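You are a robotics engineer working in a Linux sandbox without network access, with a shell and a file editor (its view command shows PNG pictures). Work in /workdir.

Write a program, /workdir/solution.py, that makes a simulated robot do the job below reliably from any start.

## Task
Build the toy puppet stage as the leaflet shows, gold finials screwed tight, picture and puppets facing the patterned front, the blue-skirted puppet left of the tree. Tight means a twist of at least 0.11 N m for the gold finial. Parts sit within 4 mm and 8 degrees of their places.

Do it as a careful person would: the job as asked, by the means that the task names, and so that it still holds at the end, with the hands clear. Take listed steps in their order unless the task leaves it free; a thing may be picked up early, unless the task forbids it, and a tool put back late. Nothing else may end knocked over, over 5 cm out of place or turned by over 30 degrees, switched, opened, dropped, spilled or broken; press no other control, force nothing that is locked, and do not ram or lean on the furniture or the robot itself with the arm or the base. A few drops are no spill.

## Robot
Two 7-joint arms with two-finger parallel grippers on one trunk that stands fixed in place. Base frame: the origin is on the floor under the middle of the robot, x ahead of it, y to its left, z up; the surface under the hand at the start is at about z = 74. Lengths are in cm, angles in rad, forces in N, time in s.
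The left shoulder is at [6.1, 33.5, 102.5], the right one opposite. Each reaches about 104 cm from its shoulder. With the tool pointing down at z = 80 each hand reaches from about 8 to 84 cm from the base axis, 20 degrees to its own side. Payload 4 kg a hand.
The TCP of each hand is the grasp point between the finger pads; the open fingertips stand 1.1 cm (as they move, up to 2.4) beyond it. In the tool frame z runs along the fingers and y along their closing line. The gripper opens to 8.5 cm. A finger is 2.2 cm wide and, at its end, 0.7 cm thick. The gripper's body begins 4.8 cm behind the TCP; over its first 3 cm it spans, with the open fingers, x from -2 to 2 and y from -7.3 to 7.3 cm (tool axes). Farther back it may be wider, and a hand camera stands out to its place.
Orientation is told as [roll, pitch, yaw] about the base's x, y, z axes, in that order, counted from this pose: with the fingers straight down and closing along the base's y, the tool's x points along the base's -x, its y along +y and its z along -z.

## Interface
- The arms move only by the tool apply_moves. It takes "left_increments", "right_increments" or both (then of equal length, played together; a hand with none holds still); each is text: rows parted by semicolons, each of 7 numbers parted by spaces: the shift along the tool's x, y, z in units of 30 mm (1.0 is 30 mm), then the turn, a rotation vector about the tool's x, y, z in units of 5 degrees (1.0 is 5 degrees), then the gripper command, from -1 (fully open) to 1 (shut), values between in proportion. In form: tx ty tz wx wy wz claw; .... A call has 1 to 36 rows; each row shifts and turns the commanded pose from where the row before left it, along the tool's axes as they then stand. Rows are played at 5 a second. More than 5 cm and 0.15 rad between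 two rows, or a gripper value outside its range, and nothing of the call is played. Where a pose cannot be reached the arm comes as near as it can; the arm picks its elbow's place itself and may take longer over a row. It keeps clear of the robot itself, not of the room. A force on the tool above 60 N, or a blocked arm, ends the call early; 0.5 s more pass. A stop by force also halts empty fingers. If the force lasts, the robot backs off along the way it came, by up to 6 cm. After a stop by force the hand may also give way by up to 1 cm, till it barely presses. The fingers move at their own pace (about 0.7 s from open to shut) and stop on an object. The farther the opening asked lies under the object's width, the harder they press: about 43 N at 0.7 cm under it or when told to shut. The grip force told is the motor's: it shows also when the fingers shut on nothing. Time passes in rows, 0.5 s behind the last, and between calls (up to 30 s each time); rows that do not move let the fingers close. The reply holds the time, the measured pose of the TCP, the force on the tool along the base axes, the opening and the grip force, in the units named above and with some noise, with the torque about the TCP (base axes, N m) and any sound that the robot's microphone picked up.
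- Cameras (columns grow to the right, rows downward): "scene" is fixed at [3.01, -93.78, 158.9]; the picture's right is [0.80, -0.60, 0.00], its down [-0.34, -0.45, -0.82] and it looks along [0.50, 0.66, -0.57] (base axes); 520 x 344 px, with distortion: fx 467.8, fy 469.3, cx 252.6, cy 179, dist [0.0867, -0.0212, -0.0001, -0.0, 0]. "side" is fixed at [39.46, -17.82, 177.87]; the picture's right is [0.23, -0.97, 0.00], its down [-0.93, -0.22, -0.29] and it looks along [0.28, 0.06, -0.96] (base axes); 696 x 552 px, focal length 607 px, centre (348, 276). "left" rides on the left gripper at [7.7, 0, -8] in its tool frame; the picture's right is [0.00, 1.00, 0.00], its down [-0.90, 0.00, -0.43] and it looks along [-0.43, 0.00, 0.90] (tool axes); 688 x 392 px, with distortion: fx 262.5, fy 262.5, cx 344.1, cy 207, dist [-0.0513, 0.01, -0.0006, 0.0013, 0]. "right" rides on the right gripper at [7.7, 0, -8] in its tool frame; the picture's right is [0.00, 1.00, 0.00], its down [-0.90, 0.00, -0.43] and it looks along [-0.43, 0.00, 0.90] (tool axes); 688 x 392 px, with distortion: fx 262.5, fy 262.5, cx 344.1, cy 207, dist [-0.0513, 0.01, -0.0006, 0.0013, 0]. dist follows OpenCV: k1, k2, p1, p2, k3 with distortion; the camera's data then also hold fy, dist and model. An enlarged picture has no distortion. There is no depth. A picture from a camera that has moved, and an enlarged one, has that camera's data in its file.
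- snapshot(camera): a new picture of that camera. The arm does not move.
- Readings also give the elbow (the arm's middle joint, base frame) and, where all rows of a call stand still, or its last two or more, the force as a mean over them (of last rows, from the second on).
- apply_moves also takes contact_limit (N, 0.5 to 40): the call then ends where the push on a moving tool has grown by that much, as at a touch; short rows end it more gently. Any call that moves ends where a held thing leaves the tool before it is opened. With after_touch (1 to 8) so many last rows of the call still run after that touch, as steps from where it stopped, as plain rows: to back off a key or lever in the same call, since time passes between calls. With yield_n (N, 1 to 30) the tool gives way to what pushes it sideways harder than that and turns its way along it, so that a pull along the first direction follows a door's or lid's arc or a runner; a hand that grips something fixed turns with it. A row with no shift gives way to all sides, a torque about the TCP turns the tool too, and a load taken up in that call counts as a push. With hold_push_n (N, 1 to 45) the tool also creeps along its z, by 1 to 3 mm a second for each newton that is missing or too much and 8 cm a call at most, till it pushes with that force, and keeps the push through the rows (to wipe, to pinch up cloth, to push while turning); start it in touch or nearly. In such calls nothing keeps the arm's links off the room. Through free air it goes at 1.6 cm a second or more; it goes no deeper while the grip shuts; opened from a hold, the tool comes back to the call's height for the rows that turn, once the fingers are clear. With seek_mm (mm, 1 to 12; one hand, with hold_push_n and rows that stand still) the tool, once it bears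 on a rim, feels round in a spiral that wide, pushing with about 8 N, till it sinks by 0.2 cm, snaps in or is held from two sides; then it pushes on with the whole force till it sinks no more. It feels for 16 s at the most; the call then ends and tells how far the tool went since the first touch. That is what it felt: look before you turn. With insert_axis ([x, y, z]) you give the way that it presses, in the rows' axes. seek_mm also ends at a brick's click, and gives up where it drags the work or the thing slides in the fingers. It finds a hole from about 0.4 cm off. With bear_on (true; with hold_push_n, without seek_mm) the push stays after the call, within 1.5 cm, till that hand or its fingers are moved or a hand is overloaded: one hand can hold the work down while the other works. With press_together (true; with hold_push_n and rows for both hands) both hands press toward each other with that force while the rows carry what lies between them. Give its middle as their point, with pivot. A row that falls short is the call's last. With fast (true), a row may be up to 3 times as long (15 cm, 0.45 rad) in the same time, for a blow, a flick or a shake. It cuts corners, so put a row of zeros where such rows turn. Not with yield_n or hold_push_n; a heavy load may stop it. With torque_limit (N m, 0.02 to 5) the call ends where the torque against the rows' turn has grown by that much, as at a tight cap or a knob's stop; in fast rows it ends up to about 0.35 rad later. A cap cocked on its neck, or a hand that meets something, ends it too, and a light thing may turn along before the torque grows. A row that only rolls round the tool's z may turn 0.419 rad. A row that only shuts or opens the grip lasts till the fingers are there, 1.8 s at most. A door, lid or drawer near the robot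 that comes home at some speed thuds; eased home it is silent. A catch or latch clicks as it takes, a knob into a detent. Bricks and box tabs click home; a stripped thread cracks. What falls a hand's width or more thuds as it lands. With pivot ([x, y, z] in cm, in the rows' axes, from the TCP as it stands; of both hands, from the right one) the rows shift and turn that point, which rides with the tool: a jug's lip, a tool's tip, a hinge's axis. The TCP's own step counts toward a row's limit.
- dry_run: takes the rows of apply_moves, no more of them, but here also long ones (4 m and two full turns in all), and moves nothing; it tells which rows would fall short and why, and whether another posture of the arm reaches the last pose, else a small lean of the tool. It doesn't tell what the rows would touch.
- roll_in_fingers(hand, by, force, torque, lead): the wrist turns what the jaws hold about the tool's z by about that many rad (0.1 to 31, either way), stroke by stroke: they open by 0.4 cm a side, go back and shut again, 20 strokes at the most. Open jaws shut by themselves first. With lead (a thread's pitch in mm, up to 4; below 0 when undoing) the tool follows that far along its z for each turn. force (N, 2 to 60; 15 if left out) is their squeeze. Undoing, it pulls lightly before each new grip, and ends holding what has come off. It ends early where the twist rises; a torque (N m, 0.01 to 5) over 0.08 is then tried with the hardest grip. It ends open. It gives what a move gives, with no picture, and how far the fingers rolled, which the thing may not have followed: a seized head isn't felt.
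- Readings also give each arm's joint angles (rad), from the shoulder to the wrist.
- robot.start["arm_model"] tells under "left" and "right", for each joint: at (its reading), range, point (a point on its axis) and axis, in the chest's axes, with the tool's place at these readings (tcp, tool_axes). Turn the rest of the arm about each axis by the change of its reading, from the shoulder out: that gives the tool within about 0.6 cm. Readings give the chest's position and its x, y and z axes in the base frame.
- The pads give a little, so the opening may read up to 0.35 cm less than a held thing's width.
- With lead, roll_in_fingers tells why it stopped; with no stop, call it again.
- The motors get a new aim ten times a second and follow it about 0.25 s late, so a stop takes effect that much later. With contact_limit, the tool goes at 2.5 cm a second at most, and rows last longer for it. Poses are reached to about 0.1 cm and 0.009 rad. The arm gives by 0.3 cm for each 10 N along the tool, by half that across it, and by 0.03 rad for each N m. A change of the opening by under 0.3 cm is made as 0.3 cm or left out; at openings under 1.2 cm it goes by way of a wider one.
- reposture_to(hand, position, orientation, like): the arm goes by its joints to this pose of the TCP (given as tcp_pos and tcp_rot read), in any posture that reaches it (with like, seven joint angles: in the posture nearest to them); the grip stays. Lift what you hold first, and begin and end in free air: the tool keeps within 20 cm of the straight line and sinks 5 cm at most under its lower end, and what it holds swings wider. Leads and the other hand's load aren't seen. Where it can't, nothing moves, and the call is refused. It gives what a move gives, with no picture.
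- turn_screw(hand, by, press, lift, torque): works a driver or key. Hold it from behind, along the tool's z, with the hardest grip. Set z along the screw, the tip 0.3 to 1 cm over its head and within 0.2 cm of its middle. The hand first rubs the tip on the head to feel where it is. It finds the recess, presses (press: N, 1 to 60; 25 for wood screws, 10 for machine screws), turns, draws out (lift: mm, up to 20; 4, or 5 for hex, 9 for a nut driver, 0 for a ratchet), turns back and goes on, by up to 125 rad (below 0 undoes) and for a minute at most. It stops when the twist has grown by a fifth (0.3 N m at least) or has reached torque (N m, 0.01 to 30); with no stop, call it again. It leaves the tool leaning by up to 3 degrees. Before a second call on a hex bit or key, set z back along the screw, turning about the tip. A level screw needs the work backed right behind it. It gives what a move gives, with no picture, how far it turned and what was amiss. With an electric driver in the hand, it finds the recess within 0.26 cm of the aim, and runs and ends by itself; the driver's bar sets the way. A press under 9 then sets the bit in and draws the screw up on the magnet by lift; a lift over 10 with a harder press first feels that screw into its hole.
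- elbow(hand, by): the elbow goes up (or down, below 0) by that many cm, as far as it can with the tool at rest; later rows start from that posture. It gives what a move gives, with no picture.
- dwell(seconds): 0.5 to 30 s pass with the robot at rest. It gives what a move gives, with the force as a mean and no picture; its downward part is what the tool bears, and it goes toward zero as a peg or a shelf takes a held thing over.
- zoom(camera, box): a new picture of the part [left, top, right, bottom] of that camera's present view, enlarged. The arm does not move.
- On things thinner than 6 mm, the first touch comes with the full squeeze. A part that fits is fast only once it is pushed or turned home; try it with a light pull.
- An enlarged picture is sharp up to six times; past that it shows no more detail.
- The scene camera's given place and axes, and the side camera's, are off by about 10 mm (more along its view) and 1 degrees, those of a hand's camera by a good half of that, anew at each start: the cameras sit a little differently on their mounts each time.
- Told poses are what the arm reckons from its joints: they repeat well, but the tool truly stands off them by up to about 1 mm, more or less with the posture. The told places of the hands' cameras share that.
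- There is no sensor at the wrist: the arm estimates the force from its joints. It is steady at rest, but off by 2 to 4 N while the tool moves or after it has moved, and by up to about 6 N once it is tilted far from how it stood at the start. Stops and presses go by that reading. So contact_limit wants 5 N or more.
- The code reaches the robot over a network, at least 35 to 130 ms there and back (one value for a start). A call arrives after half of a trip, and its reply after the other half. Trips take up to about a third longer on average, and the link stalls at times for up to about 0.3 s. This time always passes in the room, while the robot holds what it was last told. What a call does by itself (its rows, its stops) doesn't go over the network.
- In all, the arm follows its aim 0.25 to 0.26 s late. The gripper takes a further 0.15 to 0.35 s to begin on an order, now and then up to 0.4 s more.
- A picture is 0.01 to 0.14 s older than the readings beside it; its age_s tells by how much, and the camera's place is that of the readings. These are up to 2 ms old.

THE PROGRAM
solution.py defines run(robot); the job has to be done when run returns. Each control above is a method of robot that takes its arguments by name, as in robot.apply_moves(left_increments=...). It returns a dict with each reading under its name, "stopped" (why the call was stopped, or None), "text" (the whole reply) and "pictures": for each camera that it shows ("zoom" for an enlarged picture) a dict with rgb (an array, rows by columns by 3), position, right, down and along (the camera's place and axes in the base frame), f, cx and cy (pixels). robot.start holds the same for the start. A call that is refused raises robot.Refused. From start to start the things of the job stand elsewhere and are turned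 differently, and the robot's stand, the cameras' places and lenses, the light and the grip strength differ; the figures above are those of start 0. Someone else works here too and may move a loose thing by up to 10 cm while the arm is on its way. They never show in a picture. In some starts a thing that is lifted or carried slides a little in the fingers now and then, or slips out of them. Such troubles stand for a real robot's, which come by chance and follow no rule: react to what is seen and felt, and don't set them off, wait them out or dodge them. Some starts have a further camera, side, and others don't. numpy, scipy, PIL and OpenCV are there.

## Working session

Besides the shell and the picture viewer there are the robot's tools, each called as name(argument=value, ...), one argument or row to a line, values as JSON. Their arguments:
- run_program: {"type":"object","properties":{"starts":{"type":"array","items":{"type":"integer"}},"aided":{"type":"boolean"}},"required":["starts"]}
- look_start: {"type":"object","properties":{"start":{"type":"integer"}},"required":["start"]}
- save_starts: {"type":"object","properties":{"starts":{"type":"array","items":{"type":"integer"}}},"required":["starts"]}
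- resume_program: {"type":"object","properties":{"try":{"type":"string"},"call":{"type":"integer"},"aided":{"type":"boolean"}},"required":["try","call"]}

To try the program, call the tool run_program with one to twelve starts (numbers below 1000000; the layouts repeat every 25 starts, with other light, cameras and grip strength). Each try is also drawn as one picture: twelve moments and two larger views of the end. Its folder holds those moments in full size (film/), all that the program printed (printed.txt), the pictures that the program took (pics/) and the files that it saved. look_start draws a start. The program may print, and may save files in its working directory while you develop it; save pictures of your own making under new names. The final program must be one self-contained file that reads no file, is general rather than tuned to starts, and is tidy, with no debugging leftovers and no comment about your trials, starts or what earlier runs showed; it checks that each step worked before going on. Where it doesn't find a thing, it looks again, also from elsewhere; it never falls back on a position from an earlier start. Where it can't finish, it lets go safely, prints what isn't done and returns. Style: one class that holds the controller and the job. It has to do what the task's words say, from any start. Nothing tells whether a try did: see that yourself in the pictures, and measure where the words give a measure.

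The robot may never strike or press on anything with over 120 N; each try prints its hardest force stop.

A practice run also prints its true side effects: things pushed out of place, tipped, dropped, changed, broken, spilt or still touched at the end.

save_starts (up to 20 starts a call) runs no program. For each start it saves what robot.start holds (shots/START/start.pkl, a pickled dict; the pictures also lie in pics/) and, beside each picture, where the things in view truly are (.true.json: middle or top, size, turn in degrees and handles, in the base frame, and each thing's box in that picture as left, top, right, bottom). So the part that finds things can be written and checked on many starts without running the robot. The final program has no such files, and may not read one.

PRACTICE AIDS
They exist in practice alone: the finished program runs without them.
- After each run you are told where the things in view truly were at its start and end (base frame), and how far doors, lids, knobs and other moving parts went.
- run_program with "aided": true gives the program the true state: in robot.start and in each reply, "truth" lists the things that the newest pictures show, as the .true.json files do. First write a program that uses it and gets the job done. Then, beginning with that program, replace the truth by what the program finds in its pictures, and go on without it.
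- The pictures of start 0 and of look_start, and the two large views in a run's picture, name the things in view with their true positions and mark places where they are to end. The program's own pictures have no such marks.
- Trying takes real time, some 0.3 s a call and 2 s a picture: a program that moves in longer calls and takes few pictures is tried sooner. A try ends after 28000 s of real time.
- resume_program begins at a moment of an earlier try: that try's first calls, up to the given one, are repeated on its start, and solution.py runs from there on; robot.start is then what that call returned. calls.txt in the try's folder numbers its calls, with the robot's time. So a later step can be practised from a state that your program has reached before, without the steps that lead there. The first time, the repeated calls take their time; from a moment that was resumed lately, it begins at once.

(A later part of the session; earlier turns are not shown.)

```bash
cd /workdir/work; cat src/a_geometry.py src/b_kit.py
```

```text
"""Builds the toy puppet stage in the order of its leaflet.

Every part is modelled as a few coloured convex pieces. A colour template finds a part in the
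hand cameras' pictures and a fit of its outline measures it. While one hand holds a part over
its place, the other looks at both from two sides, so that only their offset has to be right.

Lengths are in cm. Poses are 4 x 4 matrices. A part's x points to its back, y to the left, z up.
"""
import contextlib
import itertools
from types import SimpleNamespace as Record

import cv2
import numpy as np
from numpy.linalg import inv, norm
from scipy.spatial import ConvexHull
from scipy.spatial.transform import Rotation

HANDS = ("left", "right")
OTHER = {"left": "right", "right": "left"}
SIDE = {"left": 1, "right": -1}
X, Y, Z = np.eye(3)
TOOL_DOWN = np.diag([-1.0, 1.0, -1.0])
TABLE_Z = 74.0


# ---------------------------------------------------------------------------------- poses

def turn(vector):
    return cv2.Rodrigues(np.asarray(vector, float))[0]


def turn_of(matrix):
    sine = (matrix[[2, 0, 1], [1, 2, 0]] - matrix[[1, 2, 0], [2, 0, 1]]) / 2
    cosine = (np.trace(matrix[:3, :3]) - 1) / 2
    if cosine < -0.99:
        return Rotation.from_matrix(matrix[:3, :3]).as_rotvec()
    return unit(sine) * np.arctan2(norm(sine), cosine)


def unit(vectors):
    return vectors / (norm(vectors, axis=-1, keepdims=True) + 1e-12)


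def square_to(axis):
    """Two directions at right angles to an axis and to each other."""
    first = np.cross(axis, (0.6, 0.48, 0.64))
    return unit(np.array([first, np.cross(axis, first)]))


def pose(position=(0, 0, 0), rotation=np.eye(3)):
    result = np.eye(4)
    result[:3, :3], result[:3, 3] = rotation, position
    return result


def shifted(frame, offset):
    return pose(offset) @ frame


def place(frame, points):
    return np.asarray(points, float) @ frame[:3, :3].T + frame[:3, 3]


def about(point, vector):
    """The motion that turns by a rotation vector about a point."""
    rotation = turn(vector)
    return pose(point - rotation @ point, rotation)


def between(first, second, share):
    step = turn_of(first[:3, :3].T @ second[:3, :3])
    return pose(first[:3, 3] + share * (second[:3, 3] - first[:3, 3]),
                first[:3, :3] @ turn(share * step))


def apart(first, second):
    """The distance and the angle between poses."""
    cosine = (np.sum(first[..., :3, :3] * second[..., :3, :3], axis=(-1, -2)) - 1) / 2
    return norm(first[..., :3, 3] - second[..., :3, 3], axis=-1), np.arccos(np.clip(cosine, -1, 1))


def line(first, second, step=1.5, twist=0.07):
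    """Poses on the straight way from one pose to another, without the first."""
    length, angle = apart(first, second)
    count = int(max(length / step, angle / twist)) + 1
    return [between(first, second, (k + 1) / count) for k in range(count)]


def heading(frame):
    return np.arctan2(frame[1, 0] - frame[0, 1], frame[0, 0] + frame[1, 1])


def upright(frame):
    return pose(frame[:3, 3], turn(heading(frame) * Z))


def facing_as(frame, model):
    """A pose, turned about its own z until it faces as another does."""
    return frame @ pose(rotation=turn(-heading(inv(model) @ frame) * Z))


def spaced(reach, step):
    count = int(round(reach / step))
    return np.arange(-count, count + 1) * step


def grid(*axes):
    return np.stack(np.meshgrid(*axes, indexing="ij"), -1).reshape(-1, len(axes)).astype(float)


# --------------------------------------------------------------------------------- shapes

def block(x, y, z):
    """Corners of a box; a single number is a half width."""
    return grid(*[(-side, side) if np.isscalar(side) else side for side in (x, y, z)])


def lathe(profile, squash=1.0, shift=(0, 0, 0), count=16):
    """A body of revolution about z from (radius, height) pairs."""
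    angles = np.arange(count) * 2 * np.pi / count
    ring = np.c_[squash * np.cos(angles), np.sin(angles), 0 * angles] * (1 + 3.3 / count ** 2)
    return np.vstack([radius * ring + height * Z for radius, height in profile]) + shift


def plate(x, outline):
    """A prism along x from the (y, z) outline of its left half."""
    return np.array([(depth, side * y, z) for depth in x for y, z in outline for side in (1, -1)])


def limb(start, end, radius):
    ring = lathe([(radius, 0)], count=8)[:, :2] @ square_to(np.subtract(end, start))
    return np.vstack([ring + start, ring + end])


def piece(colour, points, role="solid", rounding=(0, 0, 0)):
    """A convex piece: a "solid", the mouth of a "hole" in that colour, or a "vague" pattern."""
    return Record(colour=colour, points=points, role=role, rounding=rounding)


def shape(pieces, grain, turns=1, sweep=2 * np.pi):
    """Gathers the faces and edges of a part's pieces. grain is the size of its details; it is
    searched for in so many turns over a sweep of angles."""
    faces, starts, edges = [], [], []
    for index, item in enumerate(pieces):
        hull = ConvexHull(item.points)
        _, distinct = np.unique(hull.equations.round(5) + 0.0, axis=0, return_index=True)
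        starts.append(len(faces))
        faces.extend(hull.equations[distinct])
        for one, neighbours in enumerate(hull.neighbors):
            for corner, two in enumerate(neighbours):
                if one < two and norm(hull.equations[one] - hull.equations[two]) > 1e-5:
                    ends = item.points[np.delete(hull.simplices[one], corner)]
                    edges.append(np.r_[ends.ravel(), hull.equations[[one, two]].ravel(), index])
    edges = np.array(edges)
    corners = np.vstack([item.points for item in pieces])
    low, high = corners.min(0), corners.max(0)
    skin = np.vstack([np.linspace(edge[:3], edge[3:6], int(norm(edge[:3] - edge[3:6]) / 1.2) + 2)
                      for edge in edges])
    return Record(
        skin=skin[np.unique((skin / 0.7).round(), axis=0, return_index=True)[1]],
        faces=np.array(faces), starts=np.array(starts), ends=edges[:, :6].reshape(-1, 2, 3),
        sides=edges[:, 6:14].reshape(-1, 2, 4), owner=edges[:, 14].astype(int),
        colour=np.array([list(COLOURS).index(item.colour) for item in pieces]),
        hole=np.array([item.role == "hole" for item in pieces]),
        vague=np.array([item.role == "vague" for item in pieces]),
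        rounding=np.array([item.rounding for item in pieces]),
        low=np.array([item.points.min(0) for item in pieces]),
        high=np.array([item.points.max(0) for item in pieces]),
        corners=corners[ConvexHull(corners).vertices], middle=(low + high) / 2,
        radius=norm(high - low) / 2, grain=grain, yaws=(np.arange(turns) / turns - 0.5) * sweep,
        yaw_step=sweep / turns)


def resting(form, rotation):
    """The pose of a turned shape that rests on the height 0, with its middle over the origin."""
    lowest = ((form.corners - form.middle) @ rotation[2]).min()
    return pose(-lowest * Z, rotation) @ pose(-form.middle)


def cast(form, origin, rays):
    """How far unit rays go before they meet a shape, and which piece they meet."""
    slope = rays @ form.faces[:, :3].T + 1e-12
    reach = -(form.faces[:, :3] @ origin + form.faces[:, 3]) / slope
    enter = np.maximum.reduceat(np.where(slope < 0, reach, -np.inf), form.starts, axis=1)
    leave = np.minimum.reduceat(np.where(slope > 0, reach, np.inf), form.starts, axis=1)
    enter[(enter > leave) | (enter < 0)] = np.inf
    return enter.min(1), enter.argmin(1)


def distance(form, points):
    """A close lower bound of the points' distances from a shape."""
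    heights = points @ form.faces[:, :3].T + form.faces[:, 3]
    by_faces = np.maximum.reduceat(heights, form.starts, axis=1)
    outside = np.maximum(form.low - points[:, None], points[:, None] - form.high)
    by_boxes = norm(np.maximum(outside, 0), axis=2)
    return np.where(by_faces > 0, np.maximum(by_faces, by_boxes), by_faces).min(1)


# log(red / green), log(green / blue) and log(brightness) against the table: means, spreads
COLOURS = {
    "red": ((0.75, 0.08, -0.45), (0.22, 0.18, 0.6)),
    "gold": ((0.17, 0.67, -0.2), (0.08, 0.22, 0.6)),
    "wood": ((0.12, 0.25, -0.05), (0.055, 0.09, 0.65)),
    "brown": ((0.235, 0.13, -0.45), (0.065, 0.08, 0.55)),
    "umber": ((0.3, 0.33, -0.9), (0.1, 0.15, 0.55)),
    "black": ((0.05, 0.05, -1.2), (0.1, 0.16, 0.35)),
    "green": ((-0.33, 0.28, -0.65), (0.14, 0.13, 0.55)),
    "lime": ((-0.18, 0.37, 0.15), (0.06, 0.14, 0.55)),
    "cream": ((0.0, 0.05, 0.35), (0.04, 0.06, 0.28)),
    "blue": ((-0.14, -0.28, -0.4), (0.09, 0.12, 0.5)),
    "paper": ((-0.06, -0.08, 0.65), (0.06, 0.09, 0.19)),
    "ink": ((0.15, 0.03, -0.65), (0.09, 0.1, 0.35)),
}
TONE, SPREAD = np.array(list(COLOURS.values()), np.float32).transpose(1, 0, 2)
# ------------------------------------------------------------------------------------ kit

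FILM = 0.004
ROUND, ROUND_SIDES = (0.13, 0.13, 0.13), (0.13, 0.13, 0)
SIDES = (1, -1)
POST_AT, STUD_AT = (4.2, 12.5), (4.2, 12.56)
TRESTLE_AT = (-3.8, 9.2)
FIGURE_STEP = 5.65
FLUTES, THREAD, PITCH = 10, 6 * 2 * np.pi, 0.08
BOARD_HEIGHT = {"floor": 2.4, "post holder": 2.2, "figure holder": 2.2}


def floor_shape():
    sockets = [block(a, b, (0, 2 * FILM)) + (at[0], side * at[1], 0) for side in SIDES
               for at, a, b in ((POST_AT, 0.65, 0.65), (TRESTLE_AT, 1.05, 0.55))]
    return shape([piece("umber", block(7, 14.8, (-2.4, 0))),
                  piece("brown", block(7, 14.8, (0, FILM)))]
                 + [piece("brown", mouth, "hole") for mouth in sockets], 1.2, turns=24)


def holder_shape(depth, width):
    return shape([piece("wood", block(depth / 2, width / 2, (-2.2, 0)))], 1.2, turns=24)


def leaflet_shape():
    lean = pose(0.6 * Z, turn(np.radians(29) * Y))
    prints = [block((-FILM, 0), y, z) for y, z in (((-17.3, -2.9), (1.55, 8.35)),
                                                   ((6.7, 13.5), (2.8, 9)))]
    return shape([piece("paper", place(lean, block((0, 0.3), 21, (0, 29.8))))]
                 + [piece("ink", place(lean, patch)) for patch in prints], 1.5, 14, 1.6)


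def post_shape():
    bands = [piece("gold", block(1 + FILM, 1 + FILM, z), rounding=ROUND_SIDES)
             for z in ((0.65, 1.85), (13.15, 14.35))]
    stud = piece("gold", lathe([(0.24, 15), (0.24, 17.66), (0.13, 17.8)],
                               shift=(POST_AT[1] - STUD_AT[1]) * Y, count=12))
    diamond = plate((-1 - FILM, 1 + FILM), [(0, -0.52), (0.52, 0), (0, 0.52)])
    diamonds = [piece("gold", diamond + z * Z) for z in 3.1 + 2.2 * np.arange(5)]
    groove = piece("red", block(0.3, (1, 1 + 2 * FILM), (2, 13)), "hole")
    return shape([piece("red", block(1, 1, (0, 15)), rounding=ROUND),
                  piece("wood", block(0.6, 0.6, (-1.7, 0))), stud, groove, *bands, *diamonds],
                 0.4, turns=36)


def backdrop_shape():
    board = plate((-0.25, 0.25), [(11.75, 0), (12.05, 0.3), (12.05, 14.8)])
    paints = [("red", 11.67, (4, 14.55), "solid"), ("cream", 10.7, (4, 13.6), "solid"),
              ("green", 11.67, (0.27, 4), "solid"), ("green", 11.8, (3.4, 5.3), "vague")]
    return shape([piece("wood", board)]
                 + [piece(colour, block((-0.25 - (k + 1) * FILM, -0.25), y, z), role)
                    for k, (colour, y, z, role) in enumerate(paints)], 0.6, turns=48)


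def gable_shape():
    crest = plate((-0.65, 0.65), [(8.6, 1.6), (7.4, 2.25), (0.2, 5.4)])
    holes = [piece("red", block(0.27, 0.27, (1.6, 1.6 + FILM)) + side * STUD_AT[1] * Y, "hole")
             for side in SIDES]
    return shape([piece("red", block(1, 13.7, (0, 1.6)), rounding=ROUND), piece("gold", crest),
                  *holes], 0.6, turns=48)


def finial_shape():
    body = lathe([(0.92, 0), (1.245, 0.33), (1.245, 1.44), (0.1, 2.9)])
    return shape([piece("gold", body)], 0.3, turns=12)


def trestle_shape():
    horns = [block(sorted((side * 0.95, side * 2.2)), 0.7, (0, 4.2)) for side in SIDES]
    caps = [block(sorted((side * (0.95 - FILM), side * (2.2 + FILM))), 0.7 + FILM,
                  (3.75, 4.2 + FILM)) for side in SIDES]
    return shape([piece("black", block(2.2, 0.7, (0, 2.4)), rounding=ROUND),
                  piece("wood", block(1, 0.5, (-1.7, 0)))]
                 + [piece("black", horn, rounding=ROUND) for horn in horns]
                 + [piece("gold", cap, rounding=ROUND) for cap in caps], 0.35, turns=16)


def trunk_shape():
    angles = np.linspace(-1, 1, 9) * np.arcsin(1.4 / 1.65)
    body = np.array([(side * 1.65 * np.cos(a), y, 1.65 * np.sin(a))
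                     for side in SIDES for a in angles for y in (-8.45, 8.45)])
    ends = [piece("wood", block(0.9, sorted((side * 8.45, side * 9.9)), 0.9), rounding=[0.06] * 3)
            for side in SIDES]
    holes = [piece("lime", lathe([(0.34, 1.4), (0.34, 1.4 + FILM)], shift=k * FIGURE_STEP * Y,
                                 count=12), "hole") for k in (-1, 0, 1)]
    return shape([piece("lime", body), *ends, *holes], 0.6, turns=36)


def pin():
    return piece("gold", lathe([(0.18, -1.77), (0.3, -1.6), (0.3, 0)], count=12))


def puppet_shape(skirt, skin):
    pairs = []
    for side in SIDES:
        elbow = (0, side * 1.55, 3.17)
        pairs += [piece(skin, limb((0, side, 4.7), elbow, 0.27)),
                  piece("gold", limb(elbow, (-0.97, side * 0.77, 2.78), 0.18)),
                  piece("gold", limb((0.25, side * 0.6, 5.9), (0.25, side * 0.6, 6.9), 0.28))]
    return shape([piece(skirt, lathe([(1.33, 0), (0.86, 2.85)], count=12)),
                  piece("gold", lathe([(0.83, 2.85), (0.83, 3.25)], count=12)),
                  piece("black", lathe([(0.8, 3.25), (1, 4.4), (0.55, 4.9)], 0.78, count=12)),
                  piece(skin, lathe([(0.45, 4.9), (0.76, 5.9), (0.76, 6.9)], 1.1, -0.05 * X, 12)),
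                  piece(skin, limb((-0.75, 0, 6.6), (-1.2, 0, 6.1), 0.15)),
                  piece("black", lathe([(0.35, 5.6), (0.72, 6.2), (0.72, 6.9)], 1, 0.38 * X, 12)),
                  piece("gold", lathe([(0.92, 6.9), (0.85, 7.7), (0.2, 8.8)], count=12)),
                  pin(), *pairs], 0.35, turns=24)


def tree_shape():
    rim = [(1.7, 0), (2.8, 2.7), (2.6, 4.2), (0.85, 8.0), (0.02, 9.4)]
    leaf = [(1.47, 0.25), (2.42, 2.8), (2.27, 4.1), (0.6, 7.9), (0.02, 8.9)]
    return shape([piece("gold", plate((-0.3, 0.3), rim)),
                  piece("green", plate((-0.3 - FILM, 0.3 + FILM), leaf)), pin()], 0.4, turns=24)


SHAPES = {
    "floor": floor_shape(), "post holder": holder_shape(16, 17),
    "figure holder": holder_shape(15.5, 26), "leaflet": leaflet_shape(),
    "post": post_shape(), "backdrop": backdrop_shape(),
    "gable": gable_shape(), "finial": finial_shape(), "trestle": trestle_shape(),
    "trunk": trunk_shape(), "tree": tree_shape(), "blue puppet": puppet_shape("blue", "cream"),
    "red puppet": puppet_shape("brown", "red"),
}
```

```bash
cd /workdir/work; cat src/c_seeing.py src/d_arm.py
```

```text
# --------------------------------------------------------------------------------- seeing

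def tones(colours):
    logs = np.log(colours + 0.06)
    return np.stack([logs[..., 0] - logs[..., 1], logs[..., 1] - logs[..., 2], logs.mean(-1)], -1)


def likeness(tone, colour):
    """From 0 to 1: how well tones suit a colour."""
    misfit = (((tone - TONE[colour]) / SPREAD[colour]) ** 2).sum(-1)
    return 1 / (1 + (misfit / 3.5) ** 3)


def camera_of(picture):
    axes = np.transpose([picture["right"], picture["down"], picture["along"]])
    return pose(picture["position"], Rotation.from_matrix(axes).as_matrix())


def project(view, points):
    """Column, row and depth of points in a picture."""
    local = (points - view.pose[:3, 3]) @ view.pose[:3, :3]
    depth = local[..., 2]
    scale = view.f / np.maximum(depth, 0.5)
    return local[..., 0] * scale + view.cx, local[..., 1] * scale + view.cy, depth


def rays_of(view, columns, rows):
    local = np.c_[(columns - view.cx) / view.f, (rows - view.cy) / view.f, np.ones(len(rows))]
    return unit(local) @ view.pose[:3, :3].T


def pixels(view, points):
    """The pixels that points fall on, and whether the picture shows them past the robot."""
    column, row, depth = project(view, points)
    height, width = view.cover.shape
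    inside = (column > 3) & (column < width - 4) & (row > 3) & (row < height - 4) & (depth > 2)
    row, column = (np.where(inside, value + 0.5, 0).astype(int) for value in (row, column))
    return row, column, inside & (view.cover[row, column] > depth)


def table_grey(view, rgb):
    """The bare table's colour, which all colours in that camera's pictures are taken against."""
    row, column, seen = pixels(view, grid(np.arange(52, 80), np.arange(-50, 35), [TABLE_Z]))
    colours = np.float64(rgb[row[seen], column[seen]])
    tint = np.ptp(np.log(colours + 10), axis=1)
    return np.median(colours[tint <= np.median(tint)], 0)


def ball_depth(eye, rays, balls):
    """How far rays go before they meet one of the robot's balls."""
    centres, radii = np.float32(balls[:, :3] - eye), np.float32(balls[:, 3] * 1.1 + 0.1)
    span, middle = norm(centres, axis=1), unit(rays.mean(0))
    cone = np.arccos(np.clip((rays @ middle).min(), -1, 1))
    near = (span > radii + 1.2) & (np.arccos(np.clip(unit(centres) @ middle, -1, 1))
                                   < cone + 1.6 * radii / span)
    along = np.float32(rays) @ centres[near].T
    met = (along > 0) & (along ** 2 > (span ** 2 - radii ** 2)[near])
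    return np.where(met, along, np.inf).min(1, initial=np.inf)


def robot_cover(view, balls, size):
    """The depth at which the robot's own links block each pixel."""
    rows, columns = (np.arange(2, side, 5) for side in size)
    rays = rays_of(view, *grid(rows, columns).T[::-1])
    depth = ball_depth(view.pose[:3, 3], rays, balls) * (rays @ view.pose[:3, 2])
    return cv2.resize(np.float32(depth.reshape(len(rows), -1)), size[::-1],
                      interpolation=cv2.INTER_NEAREST)


def colour_maps(view):
    if view.maps is None:
        tone = tones(cv2.GaussianBlur(view.image, (0, 0), 0.7))
        view.maps = np.array([likeness(tone, k) for k in range(len(COLOURS))], np.float16)
    return view.maps


def template(form, frame, view, level=None, count=160):
    """Points of a part's look from a camera: in its colours within, not in them just outside.

    Whatever lies under the height `level` is taken as hidden in a socket.
    """
    eye = view.pose[:3, 3]
    ahead = unit(place(frame, form.middle) - eye)
    across = unit(np.cross(ahead, Z + 0.01 * X))
    lens = Record(pose=pose(eye, np.c_[across, np.cross(ahead, across), ahead]), cx=0, cy=0,
                  f=norm(place(frame, form.middle) - eye) / form.grain)
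    column, row, _ = project(lens, place(frame, form.corners))
    axes = [np.arange(max(v.min(), -45) - 1.5, min(v.max(), 45) + 2) for v in (column, row)]
    size = [len(axis) for axis in axes]
    rays = rays_of(lens, *grid(*axes).T)
    depth, hit = cast(form, place(inv(frame), eye), rays @ frame[:3, :3])
    inside = np.isfinite(depth)
    depth[~inside] = 0
    if level is not None:
        inside &= eye[2] + rays[:, 2] * depth > level
    colour = np.where(inside, form.colour[hit] + 1, 0)
    near_colour, near_depth = (
        cv2.dilate((value * inside).astype(np.float32).reshape(size), np.ones((3, 3))).ravel()
        for value in (colour, depth))
    colour = np.where(inside, colour, near_colour).astype(int) - 1
    inner = inside & ~form.hole[hit]
    weight = np.where(inner, np.maximum(np.bincount(colour[inner], minlength=len(COLOURS)),
                                        10)[colour] ** -0.4, 0)
    ring = ~inside & (colour >= 0)
    weight = weight / (weight.sum() + 1e-9) - 0.7 * ring / max(ring.sum(), 1)
    order = np.lexsort((np.random.default_rng(0).random(len(weight)), weight))
    total = np.cumsum(np.abs(weight[order]))
    picked = order[np.searchsorted(total, (np.arange(count) + 0.5) / count * total[-1])]
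    points = eye + rays[picked] * np.where(inside, depth, near_depth)[picked, None]
    return Record(points=place(inv(frame), points), colour=colour[picked],
                  weight=np.sign(weight[picked]) * total[-1] / count)


def copies(frame, offsets):
    frames = np.repeat(frame[None], len(offsets), 0)
    frames[:, :3, 3] += offsets
    return frames


def agreement(views, templates, frames):
    """How well the pictures bear out each of several poses of a part: about 0 to 1."""
    score, shown = 0, 0
    for view, look in zip(views, templates):
        points = look.points @ frames[:, :3, :3].transpose(0, 2, 1) + frames[:, None, :3, 3]
        row, column, seen = pixels(view, points)
        score = score + (colour_maps(view)[look.colour, row, column] * seen) @ look.weight
        shown = shown + seen @ np.maximum(look.weight, 0)
    return score / np.maximum(shown, 0.6)


def match(form, views, frames, shifts, axis, level=None):
    """The best pose among `frames` moved by `shifts`, refined by turning about `axis`."""
    def best_of(templates, trials):
        scores = agreement(views, templates, trials)
        return scores.max(), trials[scores.argmax()]

    def looks(frame):
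        return [template(form, frame, view, level) for view in views]

    nearby = grid(spaced(2, 1), spaced(2, 1)) @ square_to(axis)
    found = sorted((best_of(looks(frame), copies(frame, shifts)) for frame in frames),
                   key=lambda entry: -entry[0])[:3]
    for k, (score, frame) in enumerate(found):
        for step in (0.7 * form.grain, 0.3 * form.grain):
            twists = spaced(2, 1) * step / form.radius * 1.5
            trials = [copies(about(place(frame, form.middle), twist * axis) @ frame,
                             nearby * step) for twist in twists]
            score, frame = best_of(looks(frame), np.vstack(trials))
        found[k] = score, frame
    return max(found, key=lambda entry: entry[0])


def home_in(form, views, frame):
    """Improves a rough pose in all six freedoms, by the pictures' colours alone."""
    draws = np.random.default_rng(0).normal(size=(6, 300, 6)) * np.repeat([1, 1.5 / form.radius], 3)
    for steps in draws * np.geomspace(1, 0.2, 6)[:, None, None]:
        centred, looks = frame @ pose(form.middle), [template(form, frame, view) for view in views]
        trials = centred @ np.array([nudge(step) for step in steps]) @ pose(-form.middle)
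        step = steps[np.argsort(-agreement(views, looks, trials))[:8]].mean(0)
        frame = centred @ nudge(step) @ pose(-form.middle)
    return frame


def heat_map(form, views, rest, places):
    """The turns of a resting part, and how well each suits the pictures at each of many places."""
    middle, count = places.mean(0), int(np.clip(10 * form.radius, 60, 160))
    frames, heat = [pose(rotation=turn(yaw * Z)) @ resting(form, rest) for yaw in form.yaws], []
    for frame in frames:
        looks = [template(form, shifted(frame, middle), view, None, count) for view in views]
        heat.append(agreement(views, looks, copies(frame, places)))
    return frames, np.array(heat)


def likely_places(form, views, rest, places, count):
    """The few of many places, each with a turn, that look most like a part resting there."""
    (frames, heat), peaks = heat_map(form, views, rest, places), []
    for _ in range(count):
        k, best = np.unravel_index(heat.argmax(), heat.shape)
        peaks.append(shifted(frames[k], places[best]))
        heat[:, norm(places - places[best], axis=1) < 4 + 0.3 * form.radius] = -9
    return peaks


def likely_turns(form, views, rests, places):
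    """The ways in which a part may well lie near a known place."""
    options = [(row.max(), shifted(frame, places[row.argmax()])) for rest in rests
               for frame, row in zip(*heat_map(form, views, rest, places))]
    options.sort(key=lambda option: -option[0])
    return [frame for score, frame in options[:24] if score >= options[0][0] - 0.15]


def masked(view, parts):
    """A picture without the places that some parts take up in it."""
    cover = view.cover.copy()
    for part in parts:
        column, row, depth = project(view, place(part.pose, part.form.corners))
        if depth.min() > 2:
            cv2.fillConvexPoly(cover, cv2.convexHull(np.int32(np.c_[column, row] + 0.5)), 0)
    return Record(**{**vars(view), "cover": cover})


def blocked(eye, points, parts, margin=0.2):
    """Which points a camera cannot see for the parts in front of them."""
    reach, rays = norm(points - eye, axis=1), unit(points - eye)
    hidden = np.zeros(len(points), bool)
    for part in parts:
        near = norm(np.cross(rays, place(part.pose, part.form.middle) - eye), axis=1)
        near = near < part.form.radius
        if near.any():
            depth, _ = cast(part.form, place(inv(part.pose), eye), rays[near] @ part.pose[:3, :3])
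            hidden[near] |= depth < reach[near] - margin
    return hidden


def doubt(sights):
    """How unsure a point's place over the table is, when it is seen along some lines."""
    sights = np.reshape(sights, (-1, 3))
    known = np.diag([0.02, 0.02, 0.1]) + len(sights) * np.eye(3) - sights.T @ sights
    return np.sqrt(np.trace(inv(known)[:2, :2]))


def outline(part, view, parts):
    """Visible points of a part's outline, with the outward normal and inner colour of each."""
    form, eye = part.form, place(inv(part.pose), view.pose[:3, 3])
    facing = form.sides[..., :3] @ eye + form.sides[..., 3] > 0
    edges = np.flatnonzero(facing[:, 0] != facing[:, 1])
    start, span = form.ends[edges, 0], form.ends[edges, 1] - form.ends[edges, 0]
    spacing = max(0.1, 5 * norm(eye - form.middle) / view.f)
    counts = np.ceil(norm(span, axis=1) / spacing).astype(int)
    of = np.repeat(np.arange(len(edges)), counts)
    share = (np.arange(len(of)) - (np.cumsum(counts) - counts)[of] + 0.5) / counts[of]
    points, owner = start[of] + share[:, None] * span[of], form.owner[edges][of]
    length = norm(np.cross(span[of], unit(points - eye)), axis=1) / counts[of]
    normal = unit(np.cross(span[of], points - eye))
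    normal *= np.sign((normal * form.sides[edges, :, :3].sum(1)[of]).sum(1))[:, None]
    rounded = np.abs(normal) * form.rounding[owner]
    points -= normal * (rounded.sum(1) - norm(rounded, axis=1))[:, None]
    normal[form.hole[owner]] *= -1
    keep = np.flatnonzero(pixels(view, place(part.pose, points))[2] & (length > 0.02))
    keep = keep[~blocked(view.pose[:3, 3], place(part.pose, points[keep]), parts)]
    (depth, beside), (inner_depth, inner) = (
        cast(form, eye, unit(points[keep] + offset * normal[keep] - eye)) for offset in (0.07, -0.12))
    colour, hole = form.colour[owner[keep]], form.hole[owner[keep]] | form.hole[beside]
    seam = np.isfinite(depth) & ((form.colour[beside] == colour) & ~hole | form.vague[beside])
    keep = keep[~seam & np.isfinite(inner_depth) & (form.colour[inner] == colour) & ~form.vague[inner]]
    return Record(points=place(part.pose, points[keep]), length=length[keep],
                  normal=normal[keep] @ part.pose[:3, :3].T, colour=form.colour[owner[keep]])


def find_edges(view, edge, reach):
    """Adds to each outline point the offsets and strengths of the three best edges near it."""
    column, row, depth = project(view, edge.points)
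    normal = edge.normal @ view.pose[:3, :2]
    scale = view.f / (depth * norm(normal, axis=1))
    step = max(0.6, reach * np.median(scale) / 16)
    normal, offsets = unit(normal), spaced(20, 1) * step
    image = cv2.GaussianBlur(view.image, (0, 0), max(0.7, 0.6 * step))
    profile = 0
    for aside in (-2, 0, 2):
        at = [centre[:, None] + normal[:, k, None] * offsets + sign * aside * normal[:, 1 - k, None]
              for k, centre, sign in ((0, column, 1), (1, row, -1))]
        profile = profile + cv2.remap(image, *np.float32(at), cv2.INTER_LINEAR,
                                      borderMode=cv2.BORDER_REPLICATE) / 3
    slope = norm(profile[:, 2:] - profile[:, :-2], axis=2) / (profile[:, 1:-1].mean(2) + 0.3)
    like = likeness(tones(profile), edge.colour[:, None])
    before, peak, after = slope[:, 1:-3], slope[:, 2:-2], slope[:, 3:-1]
    strength = np.tanh(peak / 0.25) * (0.1 + like[:, :-6]) * (1 - 0.6 * like[:, 6:])
    strength *= (peak > before) & (peak >= after)
    where = offsets[3:-3] + step * (after - before) / (2 * (2 * peak - before - after) + 1e-9)
    best = np.argsort(-strength, axis=1)[:, :3]
    edge.strength = np.take_along_axis(strength, best, 1)
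    edge.offset = np.take_along_axis(where, best, 1) / scale[:, None] * (edge.strength > 0)
    edge.noise = np.hypot(0.02, 0.7 / scale)


def leverage(frame, edge):
    """How outline points move along their normals with a small motion of a frame."""
    arms = np.cross(edge.points - frame[:3, 3], edge.normal)
    return np.c_[edge.normal @ frame[:3, :3], arms @ frame[:3, :3]]


def nudge(step):
    return pose(step[:3], turn(step[3:]))


def in_view(part, view):
    column, row, depth = project(view, place(part.pose, part.form.middle))
    height, width = view.cover.shape
    margin = 1.5 * part.form.radius * view.f / max(depth - part.form.radius, 1)
    return -margin < column < width + margin and -margin < row < height + margin


def fit(freedoms, views, parts, reaches=(0.45, 0.18), mounts=None):
    """Moves parts so that their outlines lie on the pictures' edges.

    `freedoms` holds (group, frame, spreads): how far a group of parts may move together along
    and about the frame's axes. Each picture may be a little off by itself; with `mounts`, the
    cameras' places on the hands are fitted too. A part's `fit` tells how much of its visible
    outline was found, and its `seen` how long that outline is.
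    """
    groups, frames, spreads = (list(column) for column in zip(*freedoms))
    member = {part.name: [any(other is part for other in group) for group in groups]
              for part in parts}
    moving = [part for part in parts if any(member[part.name])]
    spreads += [(0.08,) * 3 + (0.0015,) * 3] * len(views)
    spreads += [(0.7,) * 3 + (0.015,) * 3] * (2 if mounts else 0)
    stiffness = np.ravel(spreads) ** -2.0
    moved = np.zeros(len(stiffness))
    for part in moving:
        part.fit = part.seen = 0.0
    for reach in reaches:
        edges = []
        for (v, view), (p, part) in itertools.product(enumerate(views), enumerate(moving)):
            edge = outline(part, view, parts) if in_view(part, view) else None
            if edge and len(edge.points):
                find_edges(view, edge, reach)
                slopes = np.zeros((len(edge.points), len(spreads), 6))
                for g in np.flatnonzero(member[part.name]):
                    slopes[:, g] = leverage(frames[g], edge)
                slopes[:, len(groups) + v] = -leverage(view.pose, edge)
                if mounts:
                    slopes[:, HANDS.index(view.hand) - 2] = slopes[:, len(groups) + v]
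                worth = edge.length * 2 / (1 + edge.length.sum() / 8)
                edges.append((slopes.reshape(len(slopes), -1), edge.offset, edge.strength,
                              edge.noise, edge.length, worth, np.full(len(slopes), p)))
        if not edges:
            return
        slopes, offset, strength, noise, length, worth, owner = map(np.concatenate, zip(*edges))
        step = np.zeros(len(stiffness))
        for blur in np.r_[reach * 0.6 * 0.72 ** np.arange(8), 0, 0]:
            width = np.hypot(blur, 1.5 * noise)[:, None]
            odds = strength * np.exp(-0.5 * ((offset - (slopes @ step)[:, None]) / width) ** 2)
            found = odds.sum(1) / (odds.sum(1) + 0.1)
            target = (odds * offset).sum(1) / (odds.sum(1) + 1e-12)
            weighted = slopes.T * (found * worth / (noise ** 2 + (blur / 3) ** 2))
            step = np.linalg.solve(weighted @ slopes + np.diag(stiffness),
                                   weighted @ target - stiffness * moved)
        moved += step
        steps = step.reshape(-1, 6)
        for g, group in enumerate(groups):
            change = frames[g] @ nudge(steps[g]) @ inv(frames[g])
            frames[g] = change @ frames[g]
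            for part in group:
                part.pose = change @ part.pose
        for p, part in enumerate(moving):
            part.seen = length[owner == p].sum()
            part.fit = (found * length)[owner == p].sum() / (part.seen + 1)
        for v, view in enumerate(views):
            shared = steps[HANDS.index(view.hand) - 2] if mounts else 0
            view.pose = view.pose @ nudge(steps[len(groups) + v] + shared)
        for k, hand in enumerate(HANDS if mounts else ()):
            mounts[hand] = mounts[hand] @ nudge(steps[k - 2])


def fluting(view, finial):
    """The ripple of light and shade round a finial's cone. Its phase turns with the flutes."""
    angles, radii = grid(np.arange(120) * np.pi / 60, np.linspace(0.4, 1.1, 12)).T
    cone = np.c_[radii * np.cos(angles), radii * np.sin(angles), 3.03 - 1.275 * radii]
    row, column, _ = pixels(view, finial.pose[:3, 3] + cone)
    shade = np.log(view.image[row, column].sum(1) + 0.1).reshape(120, -1)
    return np.fft.fft(shade, axis=0)[FLUTES - 2:FLUTES + 3]


def borne_out(parts):
    """The share of some fitted parts' outlines that was found; middling if little was in view."""
    return (sum(part.fit * part.seen for part in parts) + 1.5) / (sum(part.seen for part in parts) + 3)


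def trial(part, frame, spreads, views, parts, reaches):
    """A copy of a part, fitted from a guessed pose and given a score by outline and colours."""
    guess = Record(**{**vars(part), "pose": frame})
    others = [item for item in parts if item is not part]
    fit([([guess], *spreads)], [Record(**vars(view)) for view in views], others + [guess], reaches)
    looks = [template(part.form, guess.pose, view) for view in views]
    guess.score = guess.fit + agreement(views, looks, guess.pose[None])[0]
    return guess
# ---------------------------------------------------------------------------- arm and hand

WIDEST = 8.5
CAMERA_AT = (7.7, 0, -8)
ROOMY = 4.0


def fingertip(opening):
    """How far the fingertips stand beyond the TCP."""
    return np.sqrt(5.71 ** 2 - (opening / 2 - 0.49) ** 2) - 3.2


def hand_balls(opening):
    """The gripper, its camera and the wrist as balls (x, y, z, radius) in the tool frame."""
    lean = np.arcsin((np.clip(opening, 0, WIDEST) / 2 - 0.49) / 5.71)
    swing = np.array([np.sin(lean), np.cos(lean)]) * 5.71
    shut = 0.72 - lean
    inner, outer = np.array([1.27, -7.66]), np.array([3.06, -8.3])
    knee = outer + 3.17 * np.array([np.cos(shut - 0.12), np.sin(shut - 0.12)])
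    tip, face = fingertip(opening), opening / 2
    chains = [((face + 0.35, tip - 0.35), (face + 0.35, tip - 3.4), 6, (-0.75, 0, 0.75), 0.35),
              ((face + 0.85, tip - 1.3), (face + 0.95, tip - 4.2), 4, (-0.3, 0.3), 0.55),
              (outer + swing, knee, 6, (-0.65, 0.65), 0.72),
              (inner + swing + (0.6, 0), inner + swing + (1, 0), 1, (-0.65, 0.65), 0.72),
              (inner + 0.85 * swing + (0.15, 0), inner, 5, (-1.4, 0, 1.4), 0.55),
              ((knee + outer) / 2, outer, 2, (-0.65, 0.65), 0.8)]
    balls = [(x, side * y, z, radius) for start, end, count, across, radius in chains
             for y, z in np.linspace(start, end, count) for x in across for side in SIDES]
    balls += [(0, y, -6.9, 2.1) for y in (-1.6, 1.6)]
    balls += [(0, 0, z, 3.9) for z in (-11, -14, -17, -20)]
    balls += [(0, 0, z, 4.7) for z in (-24, -27.5, -31)]
    balls += [(x, y, -10.1, 2) for x in (-4.2, 5.5, 8.2) for y in (-0.8, 0.8)]
    balls += [(5.9, y, -15.2, 2.1) for y in (-2.8, 0, 2.8)]
    return np.array(balls)


def arm_of(model, chest):
    """An arm's joints as twists in the base frame, with its shoulder and its links' lengths."""
    axes, points = unit(np.array(model["axis"])) @ chest[:3, :3].T, place(chest, model["point"])
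    twists = np.zeros((7, 4, 4))
    twists[:, :3, :3], twists[:, :3, 3] = np.cross(np.eye(3), axes[:, None]), np.cross(points, axes)
    rotation = Rotation.from_matrix(np.transpose(model["tool_axes"])).as_matrix()
    low, high = np.transpose(model["range"])
    arm = Record(at=np.array(model["at"]), low=low, high=high, twists=twists,
                 squares=twists @ twists, tool=chest @ pose(model["tcp"], rotation),
                 lines=np.stack([np.c_[points, np.ones(7)], np.c_[axes, np.zeros(7)]], 2))
    tool, points, axes = forward(arm, np.zeros(7))
    arm.upper, arm.lower, arm.hand = np.diff(np.r_[points[[1, 3, 5], 2], tool[2, 3]])
    arm.shoulder, arm.reach = np.r_[points[0, :2], points[1, 2]], arm.upper + arm.lower - 0.5
    arm.signs, arm.stretched = np.sign(axes[range(7), [2, 1] * 3 + [2]]), tool[:3, :3]
    return arm


def forward(arm, joints):
    """The tool's pose, and a point and the direction of each joint's axis."""
    angles = (joints - arm.at)[:, None, None]
    steps = np.eye(4) + np.sin(angles) * arm.twists + (1 - np.cos(angles)) * arm.squares
    frames = np.array(list(itertools.accumulate(steps, np.matmul)))
    lines = frames @ arm.lines
    return frames[-1] @ arm.tool, lines[:, :3, 0], lines[:, :3, 1]


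def wrist_of(arm, tools):
    """From the shoulder to the wrist."""
    return tools[..., :3, 3] - arm.hand * tools[..., :3, 2] - arm.shoulder


def within_reach(arm, tool):
    """The pose, drawn level toward the shoulder if the arm is too short for it."""
    wrist = wrist_of(arm, tool)
    spare = np.sqrt(max((arm.reach - 0.1) ** 2 - wrist[2] ** 2, 0)) - norm(wrist[:2])
    return shifted(tool, min(spare, 0) * unit(wrist * (1, 1, 0)))


def postures(arm, tool):
    """The joint angles that give a pose, with the elbow swung to various sides."""
    def angles(frames):
        return np.c_[np.arctan2(frames[:, 1, 2], frames[:, 0, 2]), np.arccos(frames[:, 2, 2]),
                     np.arctan2(frames[:, 2, 1], -frames[:, 2, 0])]

    wrist = wrist_of(arm, tool)
    span, ahead = min(norm(wrist), arm.reach), unit(wrist)
    out = np.clip((arm.upper ** 2 - arm.lower ** 2 + span ** 2) / (2 * span), 0, arm.upper - 0.1)
    aside, swings = unit(np.cross(Z, ahead)), spaced(1.2, 0.15)[:, None]
    elbows = out * ahead + np.sqrt(arm.upper ** 2 - out ** 2) * (
        np.cos(swings) * np.cross(ahead, aside) + np.sin(swings) * aside)
    first, second = unit(elbows), unit(span * ahead - elbows)
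    hinge = unit(np.cross(first, second))
    upper, lower = (np.stack([np.cross(hinge, link), hinge, link], 2) for link in (first, second))
    joints = np.c_[angles(upper), np.arccos((first * second).sum(1)),
                   angles(lower.transpose(0, 2, 1) @ tool[:3, :3] @ arm.stretched.T)]
    for first in (0, 4):
        flipped = joints.copy()
        flipped[:, first:first + 3] = joints[:, first:first + 3] * (1, -1, 1) + (np.pi, 0, np.pi)
        joints = np.vstack([joints, flipped])
    joints = (joints * arm.signs + np.pi) % (2 * np.pi) - np.pi
    return joints[((joints > arm.low + 0.12) & (joints < arm.high - 0.12)).all(1)]


def strain(arm, joints):
    """A cost for postures near the joints' stops, twisted, or with the elbow swung out or back."""
    room = np.minimum(joints - arm.low, arm.high - joints)[..., [0, 1, 2, 4, 5, 6]]
    twisted = np.maximum(np.abs(joints[..., [0, 2, 4]]) - (1.4, 1.0, 1.3), 0)
    return ((10 * np.maximum(0.5 - room, 0) ** 2).sum(-1) + twisted ** 2 @ (2, 2, 0.3)
            + 2 * (np.sin(joints[..., 1]) * np.sin(joints[..., 2])) ** 2
            + 8 * np.maximum(0.4 - joints[..., 1], 0) ** 2)


def easiest(arm, tool):
    """The posture of least strain for a pose, or None."""
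    options = postures(arm, tool)
    return options[strain(arm, options).argmin()] if len(options) else None


def follow(arm, joints, path):
    """The postures in which an arm follows a path with the least motion.

    None if a joint would come to its stop, or whirl round near a singular posture.
    """
    low = np.minimum(arm.low + 0.1, joints - 0.03)
    high = np.maximum(arm.high - 0.1, joints + 0.03)
    trail = []
    for goal in path:
        tool, points, axes = forward(arm, joints)
        error = np.r_[goal[:3, 3] - tool[:3, 3], 30 * turn_of(goal[:3, :3] @ tool[:3, :3].T)]
        slopes = np.c_[np.cross(axes, tool[:3, 3] - points), 30 * axes]
        step = slopes @ np.linalg.solve(slopes.T @ slopes + 0.5 * np.eye(6), error)
        joints = joints + step
        joints[3] = max(joints[3], 0.15)
        if ((joints < low) | (joints > high)).any() or norm(error) > 8 or norm(step[::2]) > 0.3:
            return None
        trail.append(joints)
    return np.array(trail)


def link_balls(arm, joints):
    """The upper arm and the forearm as balls in the base frame."""
    points = forward(arm, joints)[1]
    return np.vstack([np.linspace([*arm.shoulder, 6], [*points[3], 7], 8),
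                      np.linspace([*points[3], 6.5], [*points[5], 5.5], 7)[1:]])


def carried(balls, tools):
    """Balls of the tool frame at each of several poses of the tool."""
    tools = np.reshape(tools, (-1, 4, 4))
    centres = balls[:, :3] @ tools[:, :3, :3].transpose(0, 2, 1) + tools[:, None, :3, 3]
    return np.dstack([centres, np.tile(balls[:, 3], (len(tools), 1))])


def clearance(balls, parts):
    """For each set of balls, the least gap to the parts, up to what counts as roomy."""
    centres, radii = balls[..., :3].reshape(-1, 3), balls[..., 3].ravel()
    gaps = np.full(len(radii), ROOMY)
    for part in parts:
        local, form = place(inv(part.pose), centres), part.form
        outside = np.maximum(form.low.min(0) - local, local - form.high.max(0)).max(1)
        near = outside - radii < gaps
        if near.any():
            gaps[near] = np.minimum(gaps[near], distance(form, local[near]) - radii[near])
    return gaps.reshape(balls.shape[:-1]).min(-1)


def ball_gap(balls, others):
    """For each set of balls, the least gap to some other balls."""
    spans = (balls[..., :3] ** 2).sum(-1)[..., None] + (others[:, :3] ** 2).sum(1)
    spans = np.sqrt(np.maximum(spans - 2 * balls[..., :3] @ others[:, :3].T, 0))
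    return (spans - balls[..., 3:] - others[:, 3]).min((-1, -2))


def paced(path, gaps, longest):
    """One pose a row along a path, slowly at its ends and where things are near."""
    lengths, angles = apart(path[:-1], path[1:])
    swept = lengths + 12 * angles
    from_end = np.minimum(np.cumsum(swept), np.cumsum(swept[::-1])[::-1])
    stride = np.minimum(1.2 + 1.1 * np.maximum(gaps[1:], 0), 0.8 + 0.6 * from_end)
    rows = np.max([swept / stride, lengths / longest, angles / 0.14], 0)
    clock = np.r_[0, np.cumsum(rows + 1e-6)]
    marks = np.interp(np.linspace(0, clock[-1], int(clock[-1]) + 2)[1:], clock, range(len(path)))
    starts = np.minimum(marks.astype(int), len(path) - 2)
    return [between(path[k], path[k + 1], mark - k) for k, mark in zip(starts, marks)]
```

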